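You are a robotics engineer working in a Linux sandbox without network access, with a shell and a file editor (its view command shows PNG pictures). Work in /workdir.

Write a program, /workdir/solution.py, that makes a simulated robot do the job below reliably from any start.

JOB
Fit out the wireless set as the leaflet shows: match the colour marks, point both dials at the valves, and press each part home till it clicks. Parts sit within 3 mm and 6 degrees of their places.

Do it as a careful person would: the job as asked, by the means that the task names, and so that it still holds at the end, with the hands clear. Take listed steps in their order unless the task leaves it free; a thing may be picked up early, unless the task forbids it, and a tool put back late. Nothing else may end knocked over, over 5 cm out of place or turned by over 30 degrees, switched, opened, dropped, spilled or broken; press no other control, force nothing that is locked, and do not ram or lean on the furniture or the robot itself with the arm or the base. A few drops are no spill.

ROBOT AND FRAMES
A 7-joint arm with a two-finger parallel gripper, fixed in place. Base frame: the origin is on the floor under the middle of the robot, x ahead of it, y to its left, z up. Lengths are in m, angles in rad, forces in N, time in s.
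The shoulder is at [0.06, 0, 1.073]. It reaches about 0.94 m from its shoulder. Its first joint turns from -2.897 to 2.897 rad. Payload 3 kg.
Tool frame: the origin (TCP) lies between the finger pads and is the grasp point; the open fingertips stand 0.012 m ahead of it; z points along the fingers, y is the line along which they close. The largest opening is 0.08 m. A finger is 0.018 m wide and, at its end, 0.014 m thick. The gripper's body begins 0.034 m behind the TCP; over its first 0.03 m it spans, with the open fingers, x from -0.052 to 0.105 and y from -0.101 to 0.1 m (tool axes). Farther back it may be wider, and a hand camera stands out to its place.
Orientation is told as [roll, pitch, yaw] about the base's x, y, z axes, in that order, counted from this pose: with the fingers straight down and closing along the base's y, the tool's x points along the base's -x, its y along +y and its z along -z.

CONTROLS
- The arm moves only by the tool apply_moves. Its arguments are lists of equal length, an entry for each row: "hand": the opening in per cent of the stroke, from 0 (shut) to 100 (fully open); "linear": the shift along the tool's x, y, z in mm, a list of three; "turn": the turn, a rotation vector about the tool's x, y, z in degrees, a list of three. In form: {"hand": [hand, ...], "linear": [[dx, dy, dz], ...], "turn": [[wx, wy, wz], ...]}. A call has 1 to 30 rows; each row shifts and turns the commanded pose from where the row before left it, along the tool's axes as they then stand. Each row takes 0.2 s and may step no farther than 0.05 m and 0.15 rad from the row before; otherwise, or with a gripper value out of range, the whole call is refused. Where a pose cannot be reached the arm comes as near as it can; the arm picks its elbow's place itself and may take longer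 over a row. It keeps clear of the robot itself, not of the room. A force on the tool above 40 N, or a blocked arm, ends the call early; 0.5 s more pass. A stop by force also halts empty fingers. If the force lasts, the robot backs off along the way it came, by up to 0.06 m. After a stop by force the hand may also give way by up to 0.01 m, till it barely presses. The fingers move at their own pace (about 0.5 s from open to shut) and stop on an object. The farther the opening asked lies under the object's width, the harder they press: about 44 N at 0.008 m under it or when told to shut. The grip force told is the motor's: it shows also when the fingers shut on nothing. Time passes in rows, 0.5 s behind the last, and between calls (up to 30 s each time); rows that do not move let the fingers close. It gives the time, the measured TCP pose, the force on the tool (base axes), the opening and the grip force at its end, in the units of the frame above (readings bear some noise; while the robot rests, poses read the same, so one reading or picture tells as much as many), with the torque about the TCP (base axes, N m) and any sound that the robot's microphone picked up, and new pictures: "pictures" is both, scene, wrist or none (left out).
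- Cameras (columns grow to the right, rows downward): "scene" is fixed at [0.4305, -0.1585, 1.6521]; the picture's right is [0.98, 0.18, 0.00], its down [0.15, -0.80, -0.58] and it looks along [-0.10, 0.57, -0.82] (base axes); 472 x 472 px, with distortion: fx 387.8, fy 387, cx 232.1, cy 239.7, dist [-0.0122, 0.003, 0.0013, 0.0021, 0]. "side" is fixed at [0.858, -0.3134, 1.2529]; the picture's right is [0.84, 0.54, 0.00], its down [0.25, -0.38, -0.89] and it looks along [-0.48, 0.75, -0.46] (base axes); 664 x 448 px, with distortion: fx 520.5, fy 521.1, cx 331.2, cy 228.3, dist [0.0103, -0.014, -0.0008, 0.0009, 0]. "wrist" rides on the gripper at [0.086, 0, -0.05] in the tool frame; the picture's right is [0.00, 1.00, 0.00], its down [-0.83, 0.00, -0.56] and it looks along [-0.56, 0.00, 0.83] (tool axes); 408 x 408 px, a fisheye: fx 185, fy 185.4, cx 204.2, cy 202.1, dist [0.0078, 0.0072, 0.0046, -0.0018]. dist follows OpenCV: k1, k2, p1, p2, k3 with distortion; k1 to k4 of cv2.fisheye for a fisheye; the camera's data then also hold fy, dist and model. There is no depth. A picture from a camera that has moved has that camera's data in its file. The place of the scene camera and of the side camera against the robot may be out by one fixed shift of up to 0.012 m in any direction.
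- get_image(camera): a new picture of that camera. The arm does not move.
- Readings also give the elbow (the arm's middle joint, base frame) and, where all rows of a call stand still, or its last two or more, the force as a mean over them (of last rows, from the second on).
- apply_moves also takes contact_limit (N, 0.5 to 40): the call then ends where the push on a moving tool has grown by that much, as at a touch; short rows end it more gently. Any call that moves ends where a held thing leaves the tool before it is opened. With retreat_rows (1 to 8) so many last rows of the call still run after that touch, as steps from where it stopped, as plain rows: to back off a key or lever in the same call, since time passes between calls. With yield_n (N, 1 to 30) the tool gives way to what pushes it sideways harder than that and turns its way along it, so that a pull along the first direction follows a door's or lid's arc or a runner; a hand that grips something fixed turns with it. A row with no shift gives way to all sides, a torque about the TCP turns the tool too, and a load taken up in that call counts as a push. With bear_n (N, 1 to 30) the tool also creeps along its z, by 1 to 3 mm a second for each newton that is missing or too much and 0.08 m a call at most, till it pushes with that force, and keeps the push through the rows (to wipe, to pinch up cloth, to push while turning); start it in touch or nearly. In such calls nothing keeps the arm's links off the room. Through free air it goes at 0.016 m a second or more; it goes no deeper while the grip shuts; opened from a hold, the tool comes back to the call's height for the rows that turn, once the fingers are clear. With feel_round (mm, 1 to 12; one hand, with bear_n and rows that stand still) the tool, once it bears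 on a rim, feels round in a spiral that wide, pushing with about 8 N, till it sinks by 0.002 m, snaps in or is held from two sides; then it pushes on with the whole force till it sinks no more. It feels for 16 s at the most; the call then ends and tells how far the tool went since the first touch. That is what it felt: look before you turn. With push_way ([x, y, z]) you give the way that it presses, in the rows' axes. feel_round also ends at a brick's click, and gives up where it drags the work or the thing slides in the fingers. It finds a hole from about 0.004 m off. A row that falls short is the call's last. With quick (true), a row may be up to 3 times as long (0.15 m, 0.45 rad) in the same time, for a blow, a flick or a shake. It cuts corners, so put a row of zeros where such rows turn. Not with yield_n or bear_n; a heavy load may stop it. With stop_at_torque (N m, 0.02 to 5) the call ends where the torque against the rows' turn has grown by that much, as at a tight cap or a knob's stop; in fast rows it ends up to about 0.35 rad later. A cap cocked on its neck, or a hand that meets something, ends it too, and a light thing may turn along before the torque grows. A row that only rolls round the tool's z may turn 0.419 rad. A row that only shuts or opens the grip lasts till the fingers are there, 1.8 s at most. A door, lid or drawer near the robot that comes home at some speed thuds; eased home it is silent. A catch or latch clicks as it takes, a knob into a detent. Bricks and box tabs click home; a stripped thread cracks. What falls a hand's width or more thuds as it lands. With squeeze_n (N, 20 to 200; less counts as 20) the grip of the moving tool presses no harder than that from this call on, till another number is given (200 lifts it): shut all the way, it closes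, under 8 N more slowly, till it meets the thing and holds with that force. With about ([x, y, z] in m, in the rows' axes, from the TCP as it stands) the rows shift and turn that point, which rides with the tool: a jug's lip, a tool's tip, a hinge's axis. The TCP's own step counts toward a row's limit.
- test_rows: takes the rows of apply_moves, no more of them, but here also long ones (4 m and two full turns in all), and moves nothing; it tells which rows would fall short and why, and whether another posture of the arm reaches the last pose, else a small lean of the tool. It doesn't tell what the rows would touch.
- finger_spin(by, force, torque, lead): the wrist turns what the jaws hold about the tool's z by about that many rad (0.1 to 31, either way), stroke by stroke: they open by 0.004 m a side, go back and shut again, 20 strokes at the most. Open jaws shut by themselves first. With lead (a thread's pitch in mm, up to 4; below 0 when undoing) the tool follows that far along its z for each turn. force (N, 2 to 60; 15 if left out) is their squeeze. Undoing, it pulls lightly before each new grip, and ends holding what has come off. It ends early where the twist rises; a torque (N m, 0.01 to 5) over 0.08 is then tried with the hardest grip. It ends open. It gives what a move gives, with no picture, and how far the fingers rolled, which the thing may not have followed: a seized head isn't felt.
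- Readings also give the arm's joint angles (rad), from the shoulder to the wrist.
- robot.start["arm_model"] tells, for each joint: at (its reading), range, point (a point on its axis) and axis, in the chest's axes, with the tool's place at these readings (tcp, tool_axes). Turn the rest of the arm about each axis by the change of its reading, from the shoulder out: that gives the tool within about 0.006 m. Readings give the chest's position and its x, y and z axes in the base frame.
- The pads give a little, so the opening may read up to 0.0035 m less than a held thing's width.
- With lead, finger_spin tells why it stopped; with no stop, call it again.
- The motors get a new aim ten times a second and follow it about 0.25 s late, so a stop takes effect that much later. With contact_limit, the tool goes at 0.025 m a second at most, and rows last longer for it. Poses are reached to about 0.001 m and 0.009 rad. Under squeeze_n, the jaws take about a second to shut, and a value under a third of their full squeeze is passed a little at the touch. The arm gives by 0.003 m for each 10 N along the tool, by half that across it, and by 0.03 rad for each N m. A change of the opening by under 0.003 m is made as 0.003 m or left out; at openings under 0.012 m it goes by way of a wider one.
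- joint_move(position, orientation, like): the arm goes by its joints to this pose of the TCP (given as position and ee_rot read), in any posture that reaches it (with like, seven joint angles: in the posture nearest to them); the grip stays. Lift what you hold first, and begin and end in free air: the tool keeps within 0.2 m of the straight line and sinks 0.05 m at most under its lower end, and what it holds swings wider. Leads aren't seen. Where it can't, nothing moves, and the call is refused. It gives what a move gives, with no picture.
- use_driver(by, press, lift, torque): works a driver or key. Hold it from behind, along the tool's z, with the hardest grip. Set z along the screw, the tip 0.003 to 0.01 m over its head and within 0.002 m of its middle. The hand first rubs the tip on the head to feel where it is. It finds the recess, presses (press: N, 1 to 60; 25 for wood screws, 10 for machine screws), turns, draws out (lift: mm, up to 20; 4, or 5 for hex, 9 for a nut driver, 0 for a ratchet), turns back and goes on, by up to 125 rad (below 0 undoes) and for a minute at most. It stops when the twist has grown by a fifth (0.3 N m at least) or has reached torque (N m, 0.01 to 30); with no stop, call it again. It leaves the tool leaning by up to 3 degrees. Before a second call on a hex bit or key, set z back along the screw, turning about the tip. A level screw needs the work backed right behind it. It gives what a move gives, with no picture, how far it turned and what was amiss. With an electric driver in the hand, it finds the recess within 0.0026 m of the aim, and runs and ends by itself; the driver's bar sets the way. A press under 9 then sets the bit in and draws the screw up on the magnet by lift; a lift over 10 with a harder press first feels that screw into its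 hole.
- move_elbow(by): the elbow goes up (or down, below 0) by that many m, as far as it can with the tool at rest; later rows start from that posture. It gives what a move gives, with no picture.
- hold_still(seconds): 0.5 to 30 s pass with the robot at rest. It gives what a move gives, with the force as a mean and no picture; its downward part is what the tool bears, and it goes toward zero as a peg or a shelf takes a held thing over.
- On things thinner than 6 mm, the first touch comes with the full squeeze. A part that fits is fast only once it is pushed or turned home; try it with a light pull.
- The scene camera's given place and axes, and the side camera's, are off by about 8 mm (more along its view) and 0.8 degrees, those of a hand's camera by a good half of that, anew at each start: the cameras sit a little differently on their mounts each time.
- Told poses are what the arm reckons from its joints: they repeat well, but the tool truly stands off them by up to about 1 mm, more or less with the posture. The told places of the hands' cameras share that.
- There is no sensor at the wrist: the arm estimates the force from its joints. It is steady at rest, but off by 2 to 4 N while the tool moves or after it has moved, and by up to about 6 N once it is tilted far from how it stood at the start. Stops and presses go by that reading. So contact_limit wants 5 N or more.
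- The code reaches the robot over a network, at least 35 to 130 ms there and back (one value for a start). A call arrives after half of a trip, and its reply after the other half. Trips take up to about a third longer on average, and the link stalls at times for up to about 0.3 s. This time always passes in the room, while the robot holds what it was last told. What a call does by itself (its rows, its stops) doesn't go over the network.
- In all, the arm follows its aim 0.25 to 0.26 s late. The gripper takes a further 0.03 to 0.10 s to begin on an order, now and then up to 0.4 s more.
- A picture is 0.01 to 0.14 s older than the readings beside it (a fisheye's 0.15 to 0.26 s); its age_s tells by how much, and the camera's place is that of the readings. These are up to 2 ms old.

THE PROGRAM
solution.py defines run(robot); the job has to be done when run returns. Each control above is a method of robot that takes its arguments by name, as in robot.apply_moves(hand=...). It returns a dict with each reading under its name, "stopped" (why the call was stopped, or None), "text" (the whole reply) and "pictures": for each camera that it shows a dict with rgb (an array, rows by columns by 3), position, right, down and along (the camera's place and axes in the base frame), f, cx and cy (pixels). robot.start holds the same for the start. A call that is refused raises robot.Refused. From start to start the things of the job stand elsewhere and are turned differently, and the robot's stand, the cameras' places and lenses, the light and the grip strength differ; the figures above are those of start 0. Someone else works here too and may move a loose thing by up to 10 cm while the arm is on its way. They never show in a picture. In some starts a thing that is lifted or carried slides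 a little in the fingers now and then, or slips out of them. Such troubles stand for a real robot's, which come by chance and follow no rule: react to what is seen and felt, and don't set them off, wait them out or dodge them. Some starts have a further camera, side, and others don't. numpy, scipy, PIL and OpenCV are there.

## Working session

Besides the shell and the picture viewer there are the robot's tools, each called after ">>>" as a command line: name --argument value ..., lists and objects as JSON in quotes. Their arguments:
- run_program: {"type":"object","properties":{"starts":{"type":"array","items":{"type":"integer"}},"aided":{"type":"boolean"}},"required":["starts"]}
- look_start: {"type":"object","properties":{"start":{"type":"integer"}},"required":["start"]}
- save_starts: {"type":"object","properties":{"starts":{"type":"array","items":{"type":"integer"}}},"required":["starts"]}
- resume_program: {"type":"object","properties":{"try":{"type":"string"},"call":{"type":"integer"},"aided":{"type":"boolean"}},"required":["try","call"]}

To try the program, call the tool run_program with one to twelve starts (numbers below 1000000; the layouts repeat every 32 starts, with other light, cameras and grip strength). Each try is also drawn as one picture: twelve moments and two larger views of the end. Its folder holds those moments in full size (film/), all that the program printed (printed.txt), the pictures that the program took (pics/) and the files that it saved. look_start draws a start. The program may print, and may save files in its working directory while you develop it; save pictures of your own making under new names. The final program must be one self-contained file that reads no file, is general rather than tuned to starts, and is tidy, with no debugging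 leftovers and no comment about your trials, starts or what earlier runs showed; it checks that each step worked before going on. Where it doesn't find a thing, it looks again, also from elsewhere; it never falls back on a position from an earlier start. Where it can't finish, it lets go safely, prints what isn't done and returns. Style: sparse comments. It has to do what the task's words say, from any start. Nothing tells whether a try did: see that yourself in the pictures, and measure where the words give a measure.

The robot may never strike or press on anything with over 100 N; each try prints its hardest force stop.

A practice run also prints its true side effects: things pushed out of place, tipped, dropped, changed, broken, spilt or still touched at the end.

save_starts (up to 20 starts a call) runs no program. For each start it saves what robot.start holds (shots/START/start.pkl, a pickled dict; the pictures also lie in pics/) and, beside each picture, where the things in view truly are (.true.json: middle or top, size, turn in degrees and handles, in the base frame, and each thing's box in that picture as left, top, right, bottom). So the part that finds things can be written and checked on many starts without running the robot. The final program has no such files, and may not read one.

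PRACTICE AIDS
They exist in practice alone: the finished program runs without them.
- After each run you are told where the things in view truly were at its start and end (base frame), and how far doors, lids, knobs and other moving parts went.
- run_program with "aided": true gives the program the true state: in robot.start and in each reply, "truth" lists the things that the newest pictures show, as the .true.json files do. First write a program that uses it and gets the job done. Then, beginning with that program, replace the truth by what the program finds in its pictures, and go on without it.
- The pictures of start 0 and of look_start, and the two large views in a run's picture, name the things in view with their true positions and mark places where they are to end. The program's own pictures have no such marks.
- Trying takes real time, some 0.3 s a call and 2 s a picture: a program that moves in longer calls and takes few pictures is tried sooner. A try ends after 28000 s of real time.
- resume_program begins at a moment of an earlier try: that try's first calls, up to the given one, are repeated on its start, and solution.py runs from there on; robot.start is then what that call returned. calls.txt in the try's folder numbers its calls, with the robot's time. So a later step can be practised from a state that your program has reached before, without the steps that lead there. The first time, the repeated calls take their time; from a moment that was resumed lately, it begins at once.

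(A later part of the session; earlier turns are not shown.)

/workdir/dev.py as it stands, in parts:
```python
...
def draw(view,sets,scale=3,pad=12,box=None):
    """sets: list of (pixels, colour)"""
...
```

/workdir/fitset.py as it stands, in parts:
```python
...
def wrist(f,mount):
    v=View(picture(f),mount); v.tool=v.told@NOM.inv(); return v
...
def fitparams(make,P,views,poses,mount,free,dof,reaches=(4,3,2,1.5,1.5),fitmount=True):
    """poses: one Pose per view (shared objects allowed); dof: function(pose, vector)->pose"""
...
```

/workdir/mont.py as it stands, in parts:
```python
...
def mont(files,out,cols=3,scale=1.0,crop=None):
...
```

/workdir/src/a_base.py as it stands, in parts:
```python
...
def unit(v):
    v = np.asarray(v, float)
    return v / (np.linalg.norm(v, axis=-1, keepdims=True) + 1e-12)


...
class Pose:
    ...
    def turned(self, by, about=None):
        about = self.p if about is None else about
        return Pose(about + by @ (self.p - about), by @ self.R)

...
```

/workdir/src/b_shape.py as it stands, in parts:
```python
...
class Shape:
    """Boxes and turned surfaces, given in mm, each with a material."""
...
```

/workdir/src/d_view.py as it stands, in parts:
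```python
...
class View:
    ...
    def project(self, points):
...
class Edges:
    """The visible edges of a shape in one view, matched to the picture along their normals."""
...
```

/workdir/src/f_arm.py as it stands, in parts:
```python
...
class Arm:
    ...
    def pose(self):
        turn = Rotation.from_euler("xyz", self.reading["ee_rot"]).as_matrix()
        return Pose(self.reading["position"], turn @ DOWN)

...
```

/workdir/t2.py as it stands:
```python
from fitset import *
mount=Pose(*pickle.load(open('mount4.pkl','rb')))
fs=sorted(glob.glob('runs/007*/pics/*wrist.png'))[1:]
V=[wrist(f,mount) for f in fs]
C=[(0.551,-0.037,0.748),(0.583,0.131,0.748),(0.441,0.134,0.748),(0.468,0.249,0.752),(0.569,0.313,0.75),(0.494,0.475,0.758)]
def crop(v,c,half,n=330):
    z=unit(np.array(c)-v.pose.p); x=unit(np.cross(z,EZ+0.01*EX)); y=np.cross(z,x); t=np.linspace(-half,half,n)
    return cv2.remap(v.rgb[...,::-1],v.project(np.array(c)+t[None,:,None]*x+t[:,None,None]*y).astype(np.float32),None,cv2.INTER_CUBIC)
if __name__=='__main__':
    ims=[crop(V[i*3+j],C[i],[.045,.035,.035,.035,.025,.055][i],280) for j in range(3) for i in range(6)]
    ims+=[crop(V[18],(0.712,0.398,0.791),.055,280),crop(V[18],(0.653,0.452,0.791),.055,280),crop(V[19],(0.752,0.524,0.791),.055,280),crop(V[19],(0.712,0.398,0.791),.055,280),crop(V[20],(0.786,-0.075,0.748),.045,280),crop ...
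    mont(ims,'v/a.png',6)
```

View /workdir/v/a.png

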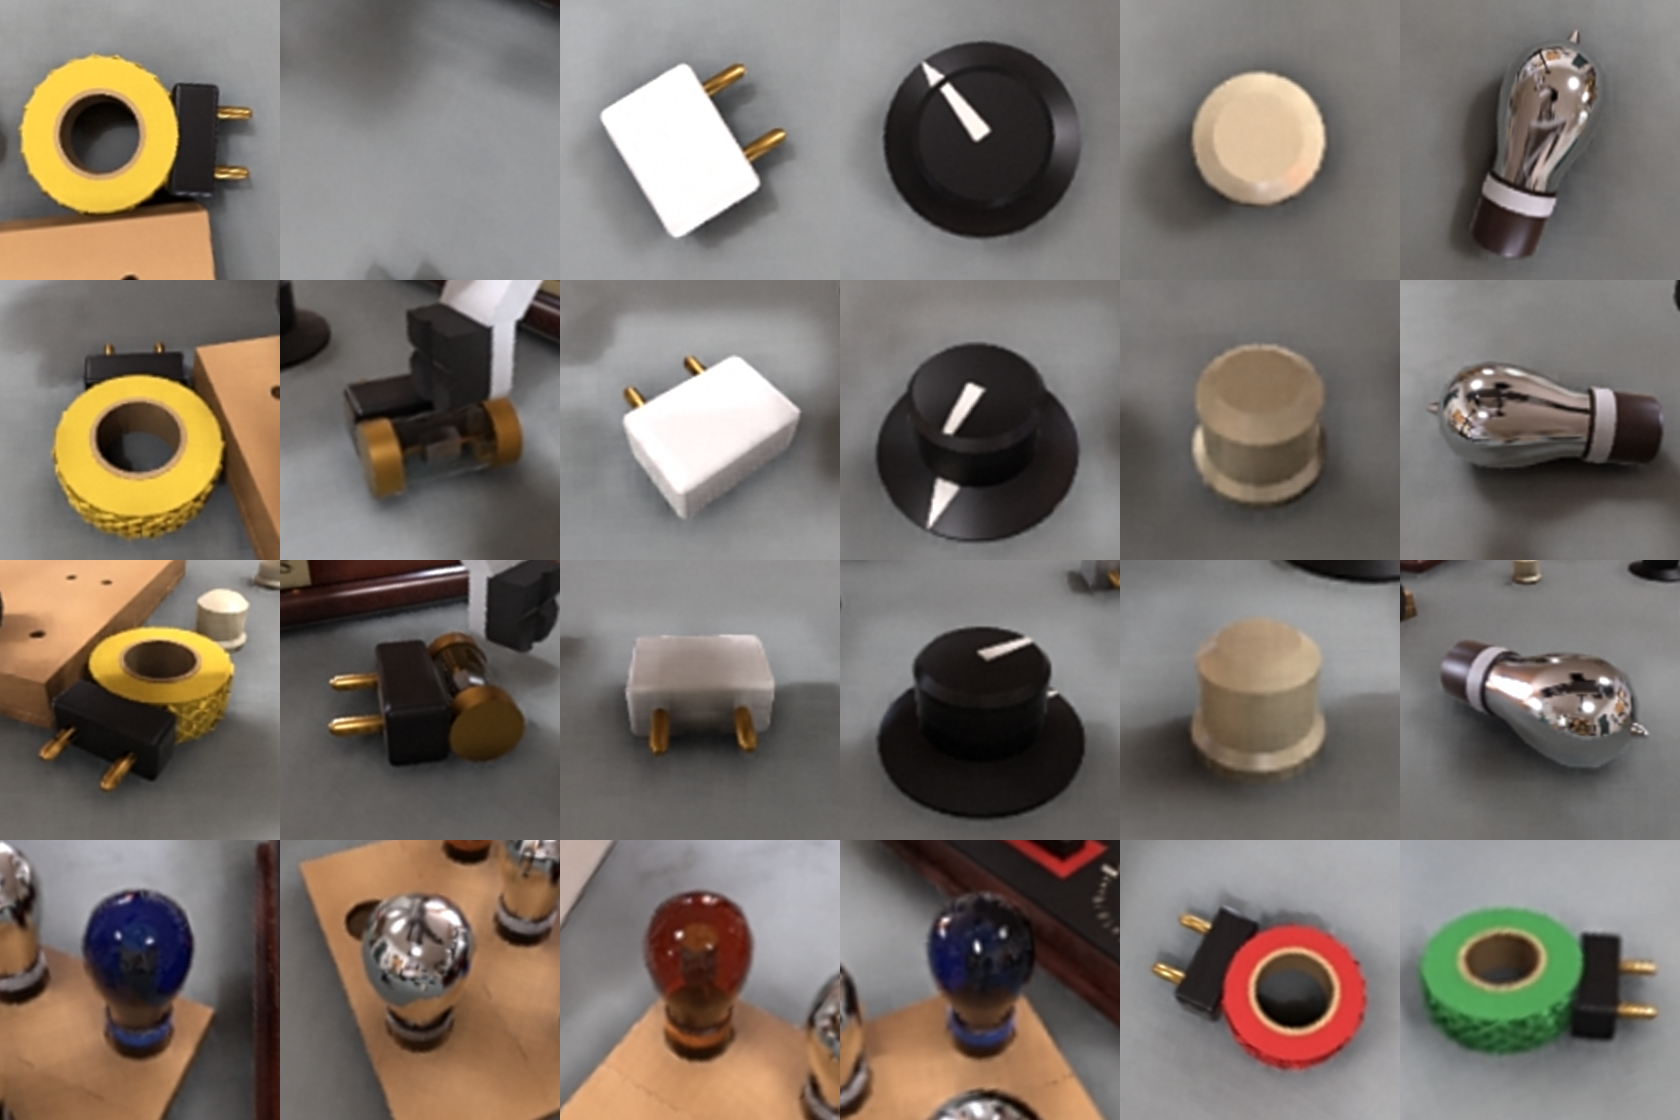

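```bash
cd /workdir; cat > t3.py <<'E'
from t2 import *
import io,contextlib
def pins(s,P):
    for y in(-9.5,9.5): s.turned((0,y,0),[(0,-P['pl'],'brass'),(P['pr']*.5,-P['pl'],'brass'),(P['pr'],-P['pl']+2,'brass'),(P['pr'],0,'brass')])
    return s
def link(P): return pins(Shape(1.0137).box('white',(0,0,P['h']/2),(P['t'],P['w'],P['h'])),P)
def coil(col):
    def f(P):
        s=pins(Shape(1.0137).box('black',(0,0,P['h']/2),(P['t'],P['w'],P['h'])),P);t=P['ct']/2
        return s.turned((0,0,P['c']),[(P['ri'],-t,'wood'),(P['rl'],-t,col),(P['R'],-t,col),(P['R'],t,col),(P['rl'],t,'wood'),(P['ri'],t,'brown'),(P['ri'],-t,'brown')],0)
    return f
def det(P):
    s=pins(Shape(1.0137).box('black',(0,0,P['h']/2),(P['t'],P['w'],P['h'])),P);a,b,r,g=P['a'],P['b'],P['r'],P['g']
    return s.turned((0,0,P['c']),[(0,-a,'brass'),(r,-a,'brass'),(r,-b,'brass'),(g,-b,'glass'),(g,b,'brass'),(r,b,'brass'),(r,a,'brass'),(0,a,'brass')],1)
def dial(P):
    s=Shape(1.0137).turned((0,0,0),[(0,0,'black'),(P['R'],0,'black'),(P['R'],P['h0'],'black'),(P['r'],P['h1'],'black'),(P['r'],P['h2'],'black'),(P['r2'],P['h'],'black'),(0,P['h'],'black')])
    return s.box('white',(0,P['y'],P['h']),(P['w'],P['l'],.2))
def knob(P): return Shape(1.0137).turned((0,0,0),[(0,0,'cream'),(P['R'],0,'cream'),(P['R'],P['h0'],'cream'),(P['r'],P['h1'],'cream'),(P['r'],P['h2'],'cream'),(P['r2'],P['h'],'cream'),(0,P['h'],'cream')])
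def valve(band,glass):
    return lambda P: Shape(1.0137).turned((0,0,0),[(0,0,'brown'),(P['r0'],0,'brown'),(P['r0'],P['h0'],'brown'),(P['r1'],P['h0'],band),(P['r1'],P['h1'],'brown'),(P['r2'],P['h1']+2,glass)]+[(P['b%d'%h],h,glass) for h in(34,42,50,58,65,71,76)]+[(3,P['top'],glass),(0,87,glass)])
def lying(c,yaw,mid,tilt=90):
    z=-np.array([np.cos(yaw*DEG)*np.sin(tilt*DEG),np.sin(yaw*DEG)*np.sin(tilt*DEG),-np.cos(tilt*DEG)]); y=unit(np.cross(z,EZ)); R=np.c_[np.cross(y,z),y,z]
    return Pose(np.array(c)-z*mid*MM,R)
def five(p,x): return Pose(p.p+x[:3],p.R@rot([x[3],x[4],0]))
five.n=5
ims=[]
def go(name,make,P,views,pose,dof=planar,fixed=()):
    with contextlib.redirect_stdout(io.StringIO()):
        P=fitparams(make,P,views,[pose]*len(views),mount,[],dof,(6,4,3),False)
        P=fitparams(make,P,views,[pose]*len(views),mount,[k for k in P if k not in fixed],dof,(3,2,2,1.5,1.5),False)
    print(name,{k:round(float(v),1) for k,v in P.items()},pose.p,pose.R[:,2]); s=make(P)
    for v in views[:3]:
        e=Edges(v,s,pose); ims.append(draw(v,[(v.project(pose(e.points)),(255,0,255))],3,5)[:300,:300])
pin=dict(pl=11,pr=2)
go('link',link,dict(h=25,t=16,w=34,**pin),V[6:9],lying(C[2],114,7))
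go('yellow',coil('yellow'),dict(h=14,t=16,w=34,c=36,R=23,ct=16,ri=11,rl=12.5,**pin),V[0:3],lying(C[0],81,24))
go('red',coil('red'),dict(h=14,t=16,w=34,c=34,R=21,ct=16,ri=11,rl=12.5,**pin),V[20:22],lying((0.786,-0.075,0.748),85,22))
go('green',coil('green'),dict(h=14,t=16,w=34,c=38,R=25,ct=16,ri=11,rl=12.5,**pin),V[20:22],lying((0.845,-0.184,0.748),-139,26))
go('det',det,dict(h=14,t=16,w=34,c=22.5,a=17,b=11,r=8.5,g=7.5,**pin),V[4:6],lying(C[1],73,10))
go('dial',dial,dict(R=25.5,h0=1.5,r=15,h1=6,h2=21,r2=13,h=24,y=6,w=3,l=14),V[9:12],Pose((0.468,0.249,0.74),rot(EZ*(144+90)*DEG)))
go('knob',knob,dict(R=12.5,h0=2,r=10.5,h1=4,h2=18,r2=7,h=21),V[12:15],Pose((0.569,0.313,0.74)))
VP=dict(r0=12.5,h0=15,r1=13.2,h1=22,r2=13,b34=14,b42=16.5,b50=19,b58=20,b65=18.5,b71=15,b76=10,top=81)
go('valve',valve('white','silver'),VP,V[15:18],lying(C[5],-12,43.5,84),five)
go('blue',valve('blue','blue_glass'),VP,V[18:20]+[wrist(glob.glob('runs/004*/pics/019_wrist.png')[0],mount)],Pose((0.712,0.398,0.7475)),planar,('r0','h0'))
mont(ims,'v/a.png',7)
E
python3 t3.py
```

```text
link {'h': 23.8, 't': 16.0, 'w': 33.7, 'pl': 12.6, 'pr': 2.1} [0.4381 0.14   0.748 ] [ 0.4086 -0.9127  0.    ]
yellow {'h': 13.1, 't': 15.8, 'w': 32.5, 'c': 34.7, 'R': 23.1, 'ct': 18.9, 'ri': 11.8, 'rl': 11.8, 'pl': 13.0, 'pr': 1.6} [ 0.5533 -0.0144  0.748 ] [-0.1406 -0.9901  0.    ]
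red {'h': 13.3, 't': 15.7, 'w': 31.5, 'c': 32.6, 'R': 21.1, 'ct': 19.8, 'ri': 11.7, 'rl': 13.6, 'pl': 12.8, 'pr': 1.7} [ 0.7865 -0.0542  0.748 ] [-0.0838 -0.9965  0.    ]
green {'h': 13.7, 't': 13.9, 'w': 31.2, 'c': 37.2, 'R': 25.1, 'ct': 16.6, 'ri': 11.4, 'rl': 14.3, 'pl': 11.9, 'pr': 1.0} [ 0.8249 -0.1993  0.748 ] [0.7869 0.6171 0.    ]
det {'h': 12.7, 't': 16.1, 'w': 33.9, 'c': 21.3, 'a': 16.9, 'b': 11.0, 'r': 9.4, 'g': 8.8, 'pl': 12.5, 'pr': 1.7} [0.5862 0.1398 0.748 ] [-0.3023 -0.9532  0.    ]
dial {'R': 27.1, 'h0': 2.4, 'r': 16.0, 'h1': 6.1, 'h2': 22.6, 'r2': 14.0, 'h': 25.1, 'y': 7.0, 'w': 2.5, 'l': 13.7} [0.4673 0.2494 0.74  ] [0. 0. 1.]
knob {'R': 11.7, 'h0': 5.3, 'r': 10.7, 'h1': 5.4, 'h2': 18.3, 'r2': 7.0, 'h': 22.5} [0.569  0.3128 0.74  ] [0. 0. 1.]
valve {'r0': 13.2, 'h0': 17.3, 'r1': 14.4, 'h1': 24.6, 'r2': 13.1, 'b34': 13.7, 'b42': 16.9, 'b50': 19.2, 'b58': 20.2, 'b65': 20.0, 'b71': 14.7, 'b76': 10.3, 'top': 79.9} [0.5355 0.4638 0.7548] [-0.963   0.2499  0.1008]
blue {'r0': 12.5, 'h0': 15.0, 'r1': 11.8, 'h1': 28.6, 'r2': 14.6, 'b34': 14.0, 'b42': 15.2, 'b50': 17.7, 'b58': 19.5, 'b65': 19.7, 'b71': 18.3, 'b76': 13.2, 'top': 84.2} [0.711  0.3983 0.7475] [0. 0. 1.]
```

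View /workdir/v/a.png

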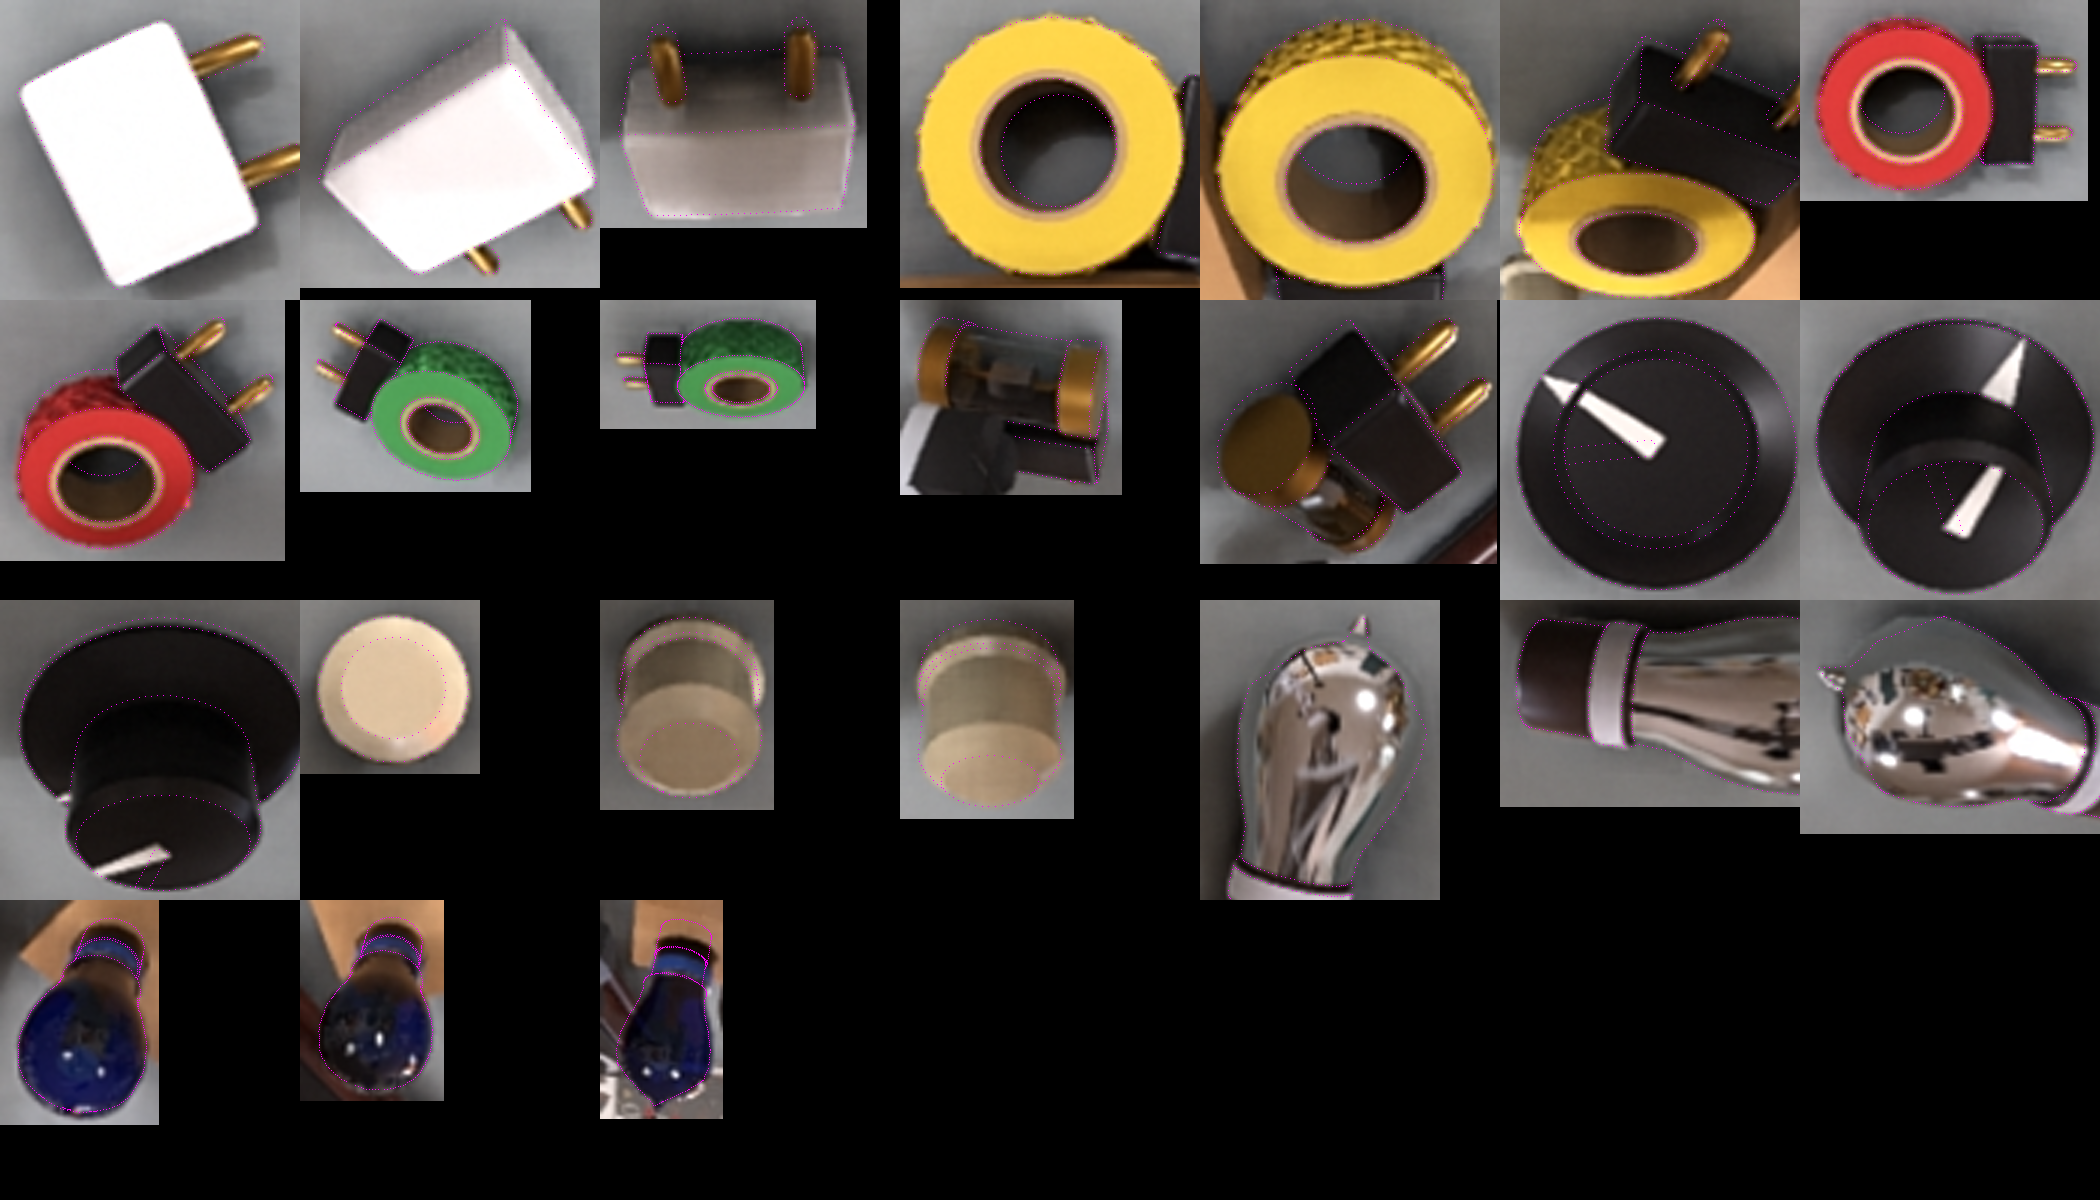

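```bash
cd /workdir && ls && wc -l src/*.py *.py && cat src/a_base.py src/b_shape.py src/c_model.py
```

```text
__pycache__
ba.py
cal4.npy
cam0.py
dev.py
fitset.py
mont.py
mount4.pkl
pics
runs
sets.pkl
shots
solution.py
src
start0
t1.py
t2.py
t3.py
tr.py
v
xa.py
xl.py
   64 src/a_base.py
  103 src/b_shape.py
   40 src/c_model.py
  222 src/d_view.py
  111 src/f_arm.py
   29 ba.py
   44 cam0.py
   21 dev.py
   60 fitset.py
   20 mont.py
   11 solution.py
   13 t1.py
   12 t2.py
   45 t3.py
    7 tr.py
   21 xa.py
   68 xl.py
  891 total
"""Fits out the wireless set: knobs, dials, links and detector, coils, valves."""
import os

os.environ.setdefault("OPENBLAS_NUM_THREADS", "1")

import cv2
import numpy as np
from scipy import ndimage
from scipy.spatial.transform import Rotation

cv2.setNumThreads(1)

MM = 0.001
DEG = np.pi / 180
EX, EY, EZ = np.eye(3)
DOWN = np.diag([-1.0, 1.0, -1.0])


# ---------------------------------------------------------------- geometry

def unit(v):
    v = np.asarray(v, float)
    return v / (np.linalg.norm(v, axis=-1, keepdims=True) + 1e-12)


def rot(vector):
    return Rotation.from_rotvec(vector).as_matrix()


def rotvec(matrix):
    return Rotation.from_matrix(matrix).as_rotvec()


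def angle(a, b):
    return np.arccos(np.clip(unit(a) @ unit(b), -1, 1))


def turn_onto(a, b):
    return rot(unit(np.cross(a, b)) * angle(a, b))


class Pose:
    def __init__(self, p=(0, 0, 0), R=np.eye(3)):
        self.p, self.R = np.array(p, float), np.array(R, float)

    def __call__(self, points):
        return np.asarray(points) @ self.R.T + self.p

    def __matmul__(self, other):
        return Pose(self(other.p), self.R @ other.R)

    def inv(self):
        return Pose(-self.R.T @ self.p, self.R.T)

    def shifted(self, by):
        return Pose(self.p + by, self.R)

    def turned(self, by, about=None):
        about = self.p if about is None else about
        return Pose(about + by @ (self.p - about), by @ self.R)

    def towards(self, other, share):
        turn = rot(share * rotvec(other.R @ self.R.T))
        return Pose(self.p + share * (other.p - self.p), turn @ self.R)


# ---------------------------------------------------------------- solid models

class Shape:
    """Boxes and turned surfaces, given in mm, each with a material."""

    def __init__(self, step=2.0):
        self.step = step * MM
        self.boxes, self.cones, self.circles, self.lines = [], [], [], []
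        self.templates = {}

    def box(self, material, centre, size, edges=True):
        centre, half = np.array(centre) * MM, np.array(size) * MM / 2
        self.boxes.append((centre, half, MATERIAL[material]))
        for axis in range(3 if edges else 0):
            a, b = np.eye(3)[[(axis + 1) % 3, (axis + 2) % 3]] * half
            reach = np.eye(3)[axis] * half
            for corner in (a + b, a - b, b - a, -a - b):
                if min(size) > 0.5 or corner[2] > 0:
                    self.lines.append((centre + corner - reach, centre + corner + reach))
        return self

    def turned(self, centre, profile, axis=2):
        """profile: (radius, height, material up to the next point), anticlockwise."""
        frame = Pose(np.array(centre) * MM, np.roll(np.eye(3), 2 - axis, axis=1))
        points = np.array([row[:2] for row in profile], float) * MM
        steps = unit(np.diff(points, axis=0))
        normals = steps[:, ::-1] * [1, -1]
        for i, row in enumerate(profile[:-1]):
            self.cones.append((frame, *points[i], *points[i + 1], MATERIAL[row[2]]))
        for i, (radius, height) in enumerate(points):
            before, after = max(i - 1, 0), min(i, len(steps) - 1)
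            marked = (before == after or steps[before] @ steps[after] < 0.7
                      or profile[before][2] != profile[after][2])
            if radius > 0:
                self.circles.append((frame, radius, height, marked, normals[[before, after]]))
        return self

    def cast(self, origin, rays):
        """Depth and material (-1 for none) along each ray."""
        depth, material = np.full(len(rays), np.inf), np.full(len(rays), -1)

        def keep(t, valid, kind):
            nearer = valid & (t > 0) & (t < depth)
            depth[nearer], material[nearer] = t[nearer], kind

        with np.errstate(all="ignore"):
            inverse = 1 / rays
            for centre, half, kind in self.boxes:
                mid, spread = (centre - origin) * inverse, np.abs(half * inverse)
                enter = (mid - spread).max(1)
                keep(enter, enter <= (mid + spread).min(1), kind)
            last = None
            for frame, r0, h0, r1, h1, kind in self.cones:
                if frame is not last:
                    last = frame
                    ox, oy, oz = ((origin - frame.p) @ frame.R).T
                    dx, dy, dz = (rays @ frame.R).T
                    dd, od, oo = dx * dx + dy * dy, ox * dx + oy * dy, ox * ox + oy * oy
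                if abs(h1 - h0) < 1e-6:
                    t = (h0 - oz) / dz
                    square = dd * t * t + 2 * od * t + oo
                    keep(t, (square - r0 * r0) * (square - r1 * r1) <= 0, kind)
                    continue
                slope = (r1 - r0) / (h1 - h0)
                radius, growth = r0 + slope * (oz - h0), slope * dz
                a, b = dd - growth * growth, od - radius * growth
                root = np.sqrt(b * b - a * (oo - radius * radius))
                for t in ((-b - root) / a, (-b + root) / a):
                    height = oz + t * dz
                    keep(t, (height - h0) * (height - h1) <= 0, kind)
        return depth, material

    def shares(self, length, least=1):
        count = max(least, int(length / self.step))
        return (np.arange(count)[:, None] + 0.5) / count

    def outline(self, eye):
        """Points and tangents of all edges and silhouettes as seen from eye."""
        lines, points, tangents = list(self.lines), [], []
        for frame, r0, h0, r1, h1, _ in self.cones:
            e = frame.inv()(eye)
            if abs(h1 - h0) < 1e-6:
                continue
            cosine = (r0 + (r1 - r0) / (h1 - h0) * (e[2] - h0)) / (np.hypot(*e[:2]) + 1e-9)
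            for side in (-1, 1) if abs(cosine) < 1 else ():
                at = np.arctan2(e[1], e[0]) + side * np.arccos(cosine)
                out = np.array([np.cos(at), np.sin(at), 0])
                lines.append((frame(r0 * out + h0 * EZ), frame(r1 * out + h1 * EZ)))
        for a, b in lines:
            points.append(a + self.shares(np.linalg.norm(b - a)) * (b - a))
            tangents.append(np.broadcast_to(unit(b - a), points[-1].shape))
        for frame, radius, height, marked, normals in self.circles:
            at = 2 * np.pi * self.shares(2 * np.pi * radius, 8)
            out = np.cos(at) * EX + np.sin(at) * EY
            if not marked:
                sight = frame.inv()(eye) - radius * out - height * EZ
                facing = np.c_[(sight * out).sum(1), sight[:, 2]] @ normals.T
                out = out[facing.prod(1) < 0]
            points.append(frame(radius * out + height * EZ))
            tangents.append(out[:, [1, 0, 2]] * [-1, 1, 0] @ frame.R.T)
        return np.vstack(points), np.vstack(tangents)


COLOURS = dict(
    table=(1.0, 1.0, 1.0), black=(0.27, 0.25, 0.25), white=(1.5, 1.45, 1.45),
    cream=(1.4, 1.25, 1.0), brass=(1.0, 0.7, 0.3), red=(1.15, 0.3, 0.27),
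    yellow=(1.45, 1.15, 0.3), green=(0.4, 0.9, 0.45), blue=(0.35, 0.55, 1.15),
    orange=(1.35, 0.75, 0.3), wood=(1.4, 1.0, 0.6), brown=(0.38, 0.24, 0.22),
    silver=(0.9, 0.85, 0.8), blue_glass=(0.13, 0.15, 0.4), orange_glass=(0.55, 0.17, 0.1),
    glass=(0.6, 0.6, 0.57), hole=(0.15, 0.12, 0.1))
MATERIAL = {name: i for i, name in enumerate(COLOURS)}
TINT = np.array(list(COLOURS.values()))

# Places on the set, in mm from the middle of its underside: x to the right, y to the back.
DECK, BLOCK_TOP = 41.0, 54.8
SHAFT_ROW, SOCKET_ROW, VALVE_ROW = -67.4, 4.6, 70.8
KNOB_SHAFTS, DIAL_SHAFTS = (-50, 0, 50), (-118, 118)
SOCKETS = (("red", -122), ("yellow", -68), ("green", -14), ("brass", 38),
           ("white", 84), ("white", 128))
HOLDERS = (("white", -124), ("blue", -62), ("white", 0), ("orange", 62), ("white", 124))


def set_shape():
    shape = Shape(3).box("black", (0, 0, DECK - 2), (318, 208.5, 4))
    for colour, x in SOCKETS:
        shape.box(colour, (x, SOCKET_ROW, DECK), (34, 53, 0.2))
        shape.box("brown", (x, SOCKET_ROW, (DECK + BLOCK_TOP) / 2), (17.6, 37.4, BLOCK_TOP - DECK))
        for y in (-9.5, 9.5):
            shape.turned((x, SOCKET_ROW + y, BLOCK_TOP + 0.1),
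                         [(4.4, 0, "brass"), (1.9, 0, "hole"), (0, 0, "hole")])
    for colour, x in HOLDERS:
        shape.turned((x, VALVE_ROW, DECK + 0.1),
                     [(26, 0, colour), (18, 0, "hole"), (18, 8.3, "silver"), (14.3, 8.3, "hole"),
                      (14.3, 0, colour), (0, 0, colour)])
    for x in KNOB_SHAFTS + DIAL_SHAFTS:
        shape.turned((x, SHAFT_ROW, DECK),
                     [(5.6, 2, "silver"), (2.7, 2, "brass"), (2.7, 12, "brass"), (0, 12, "brass")])
    return shape


SET = set_shape()
```

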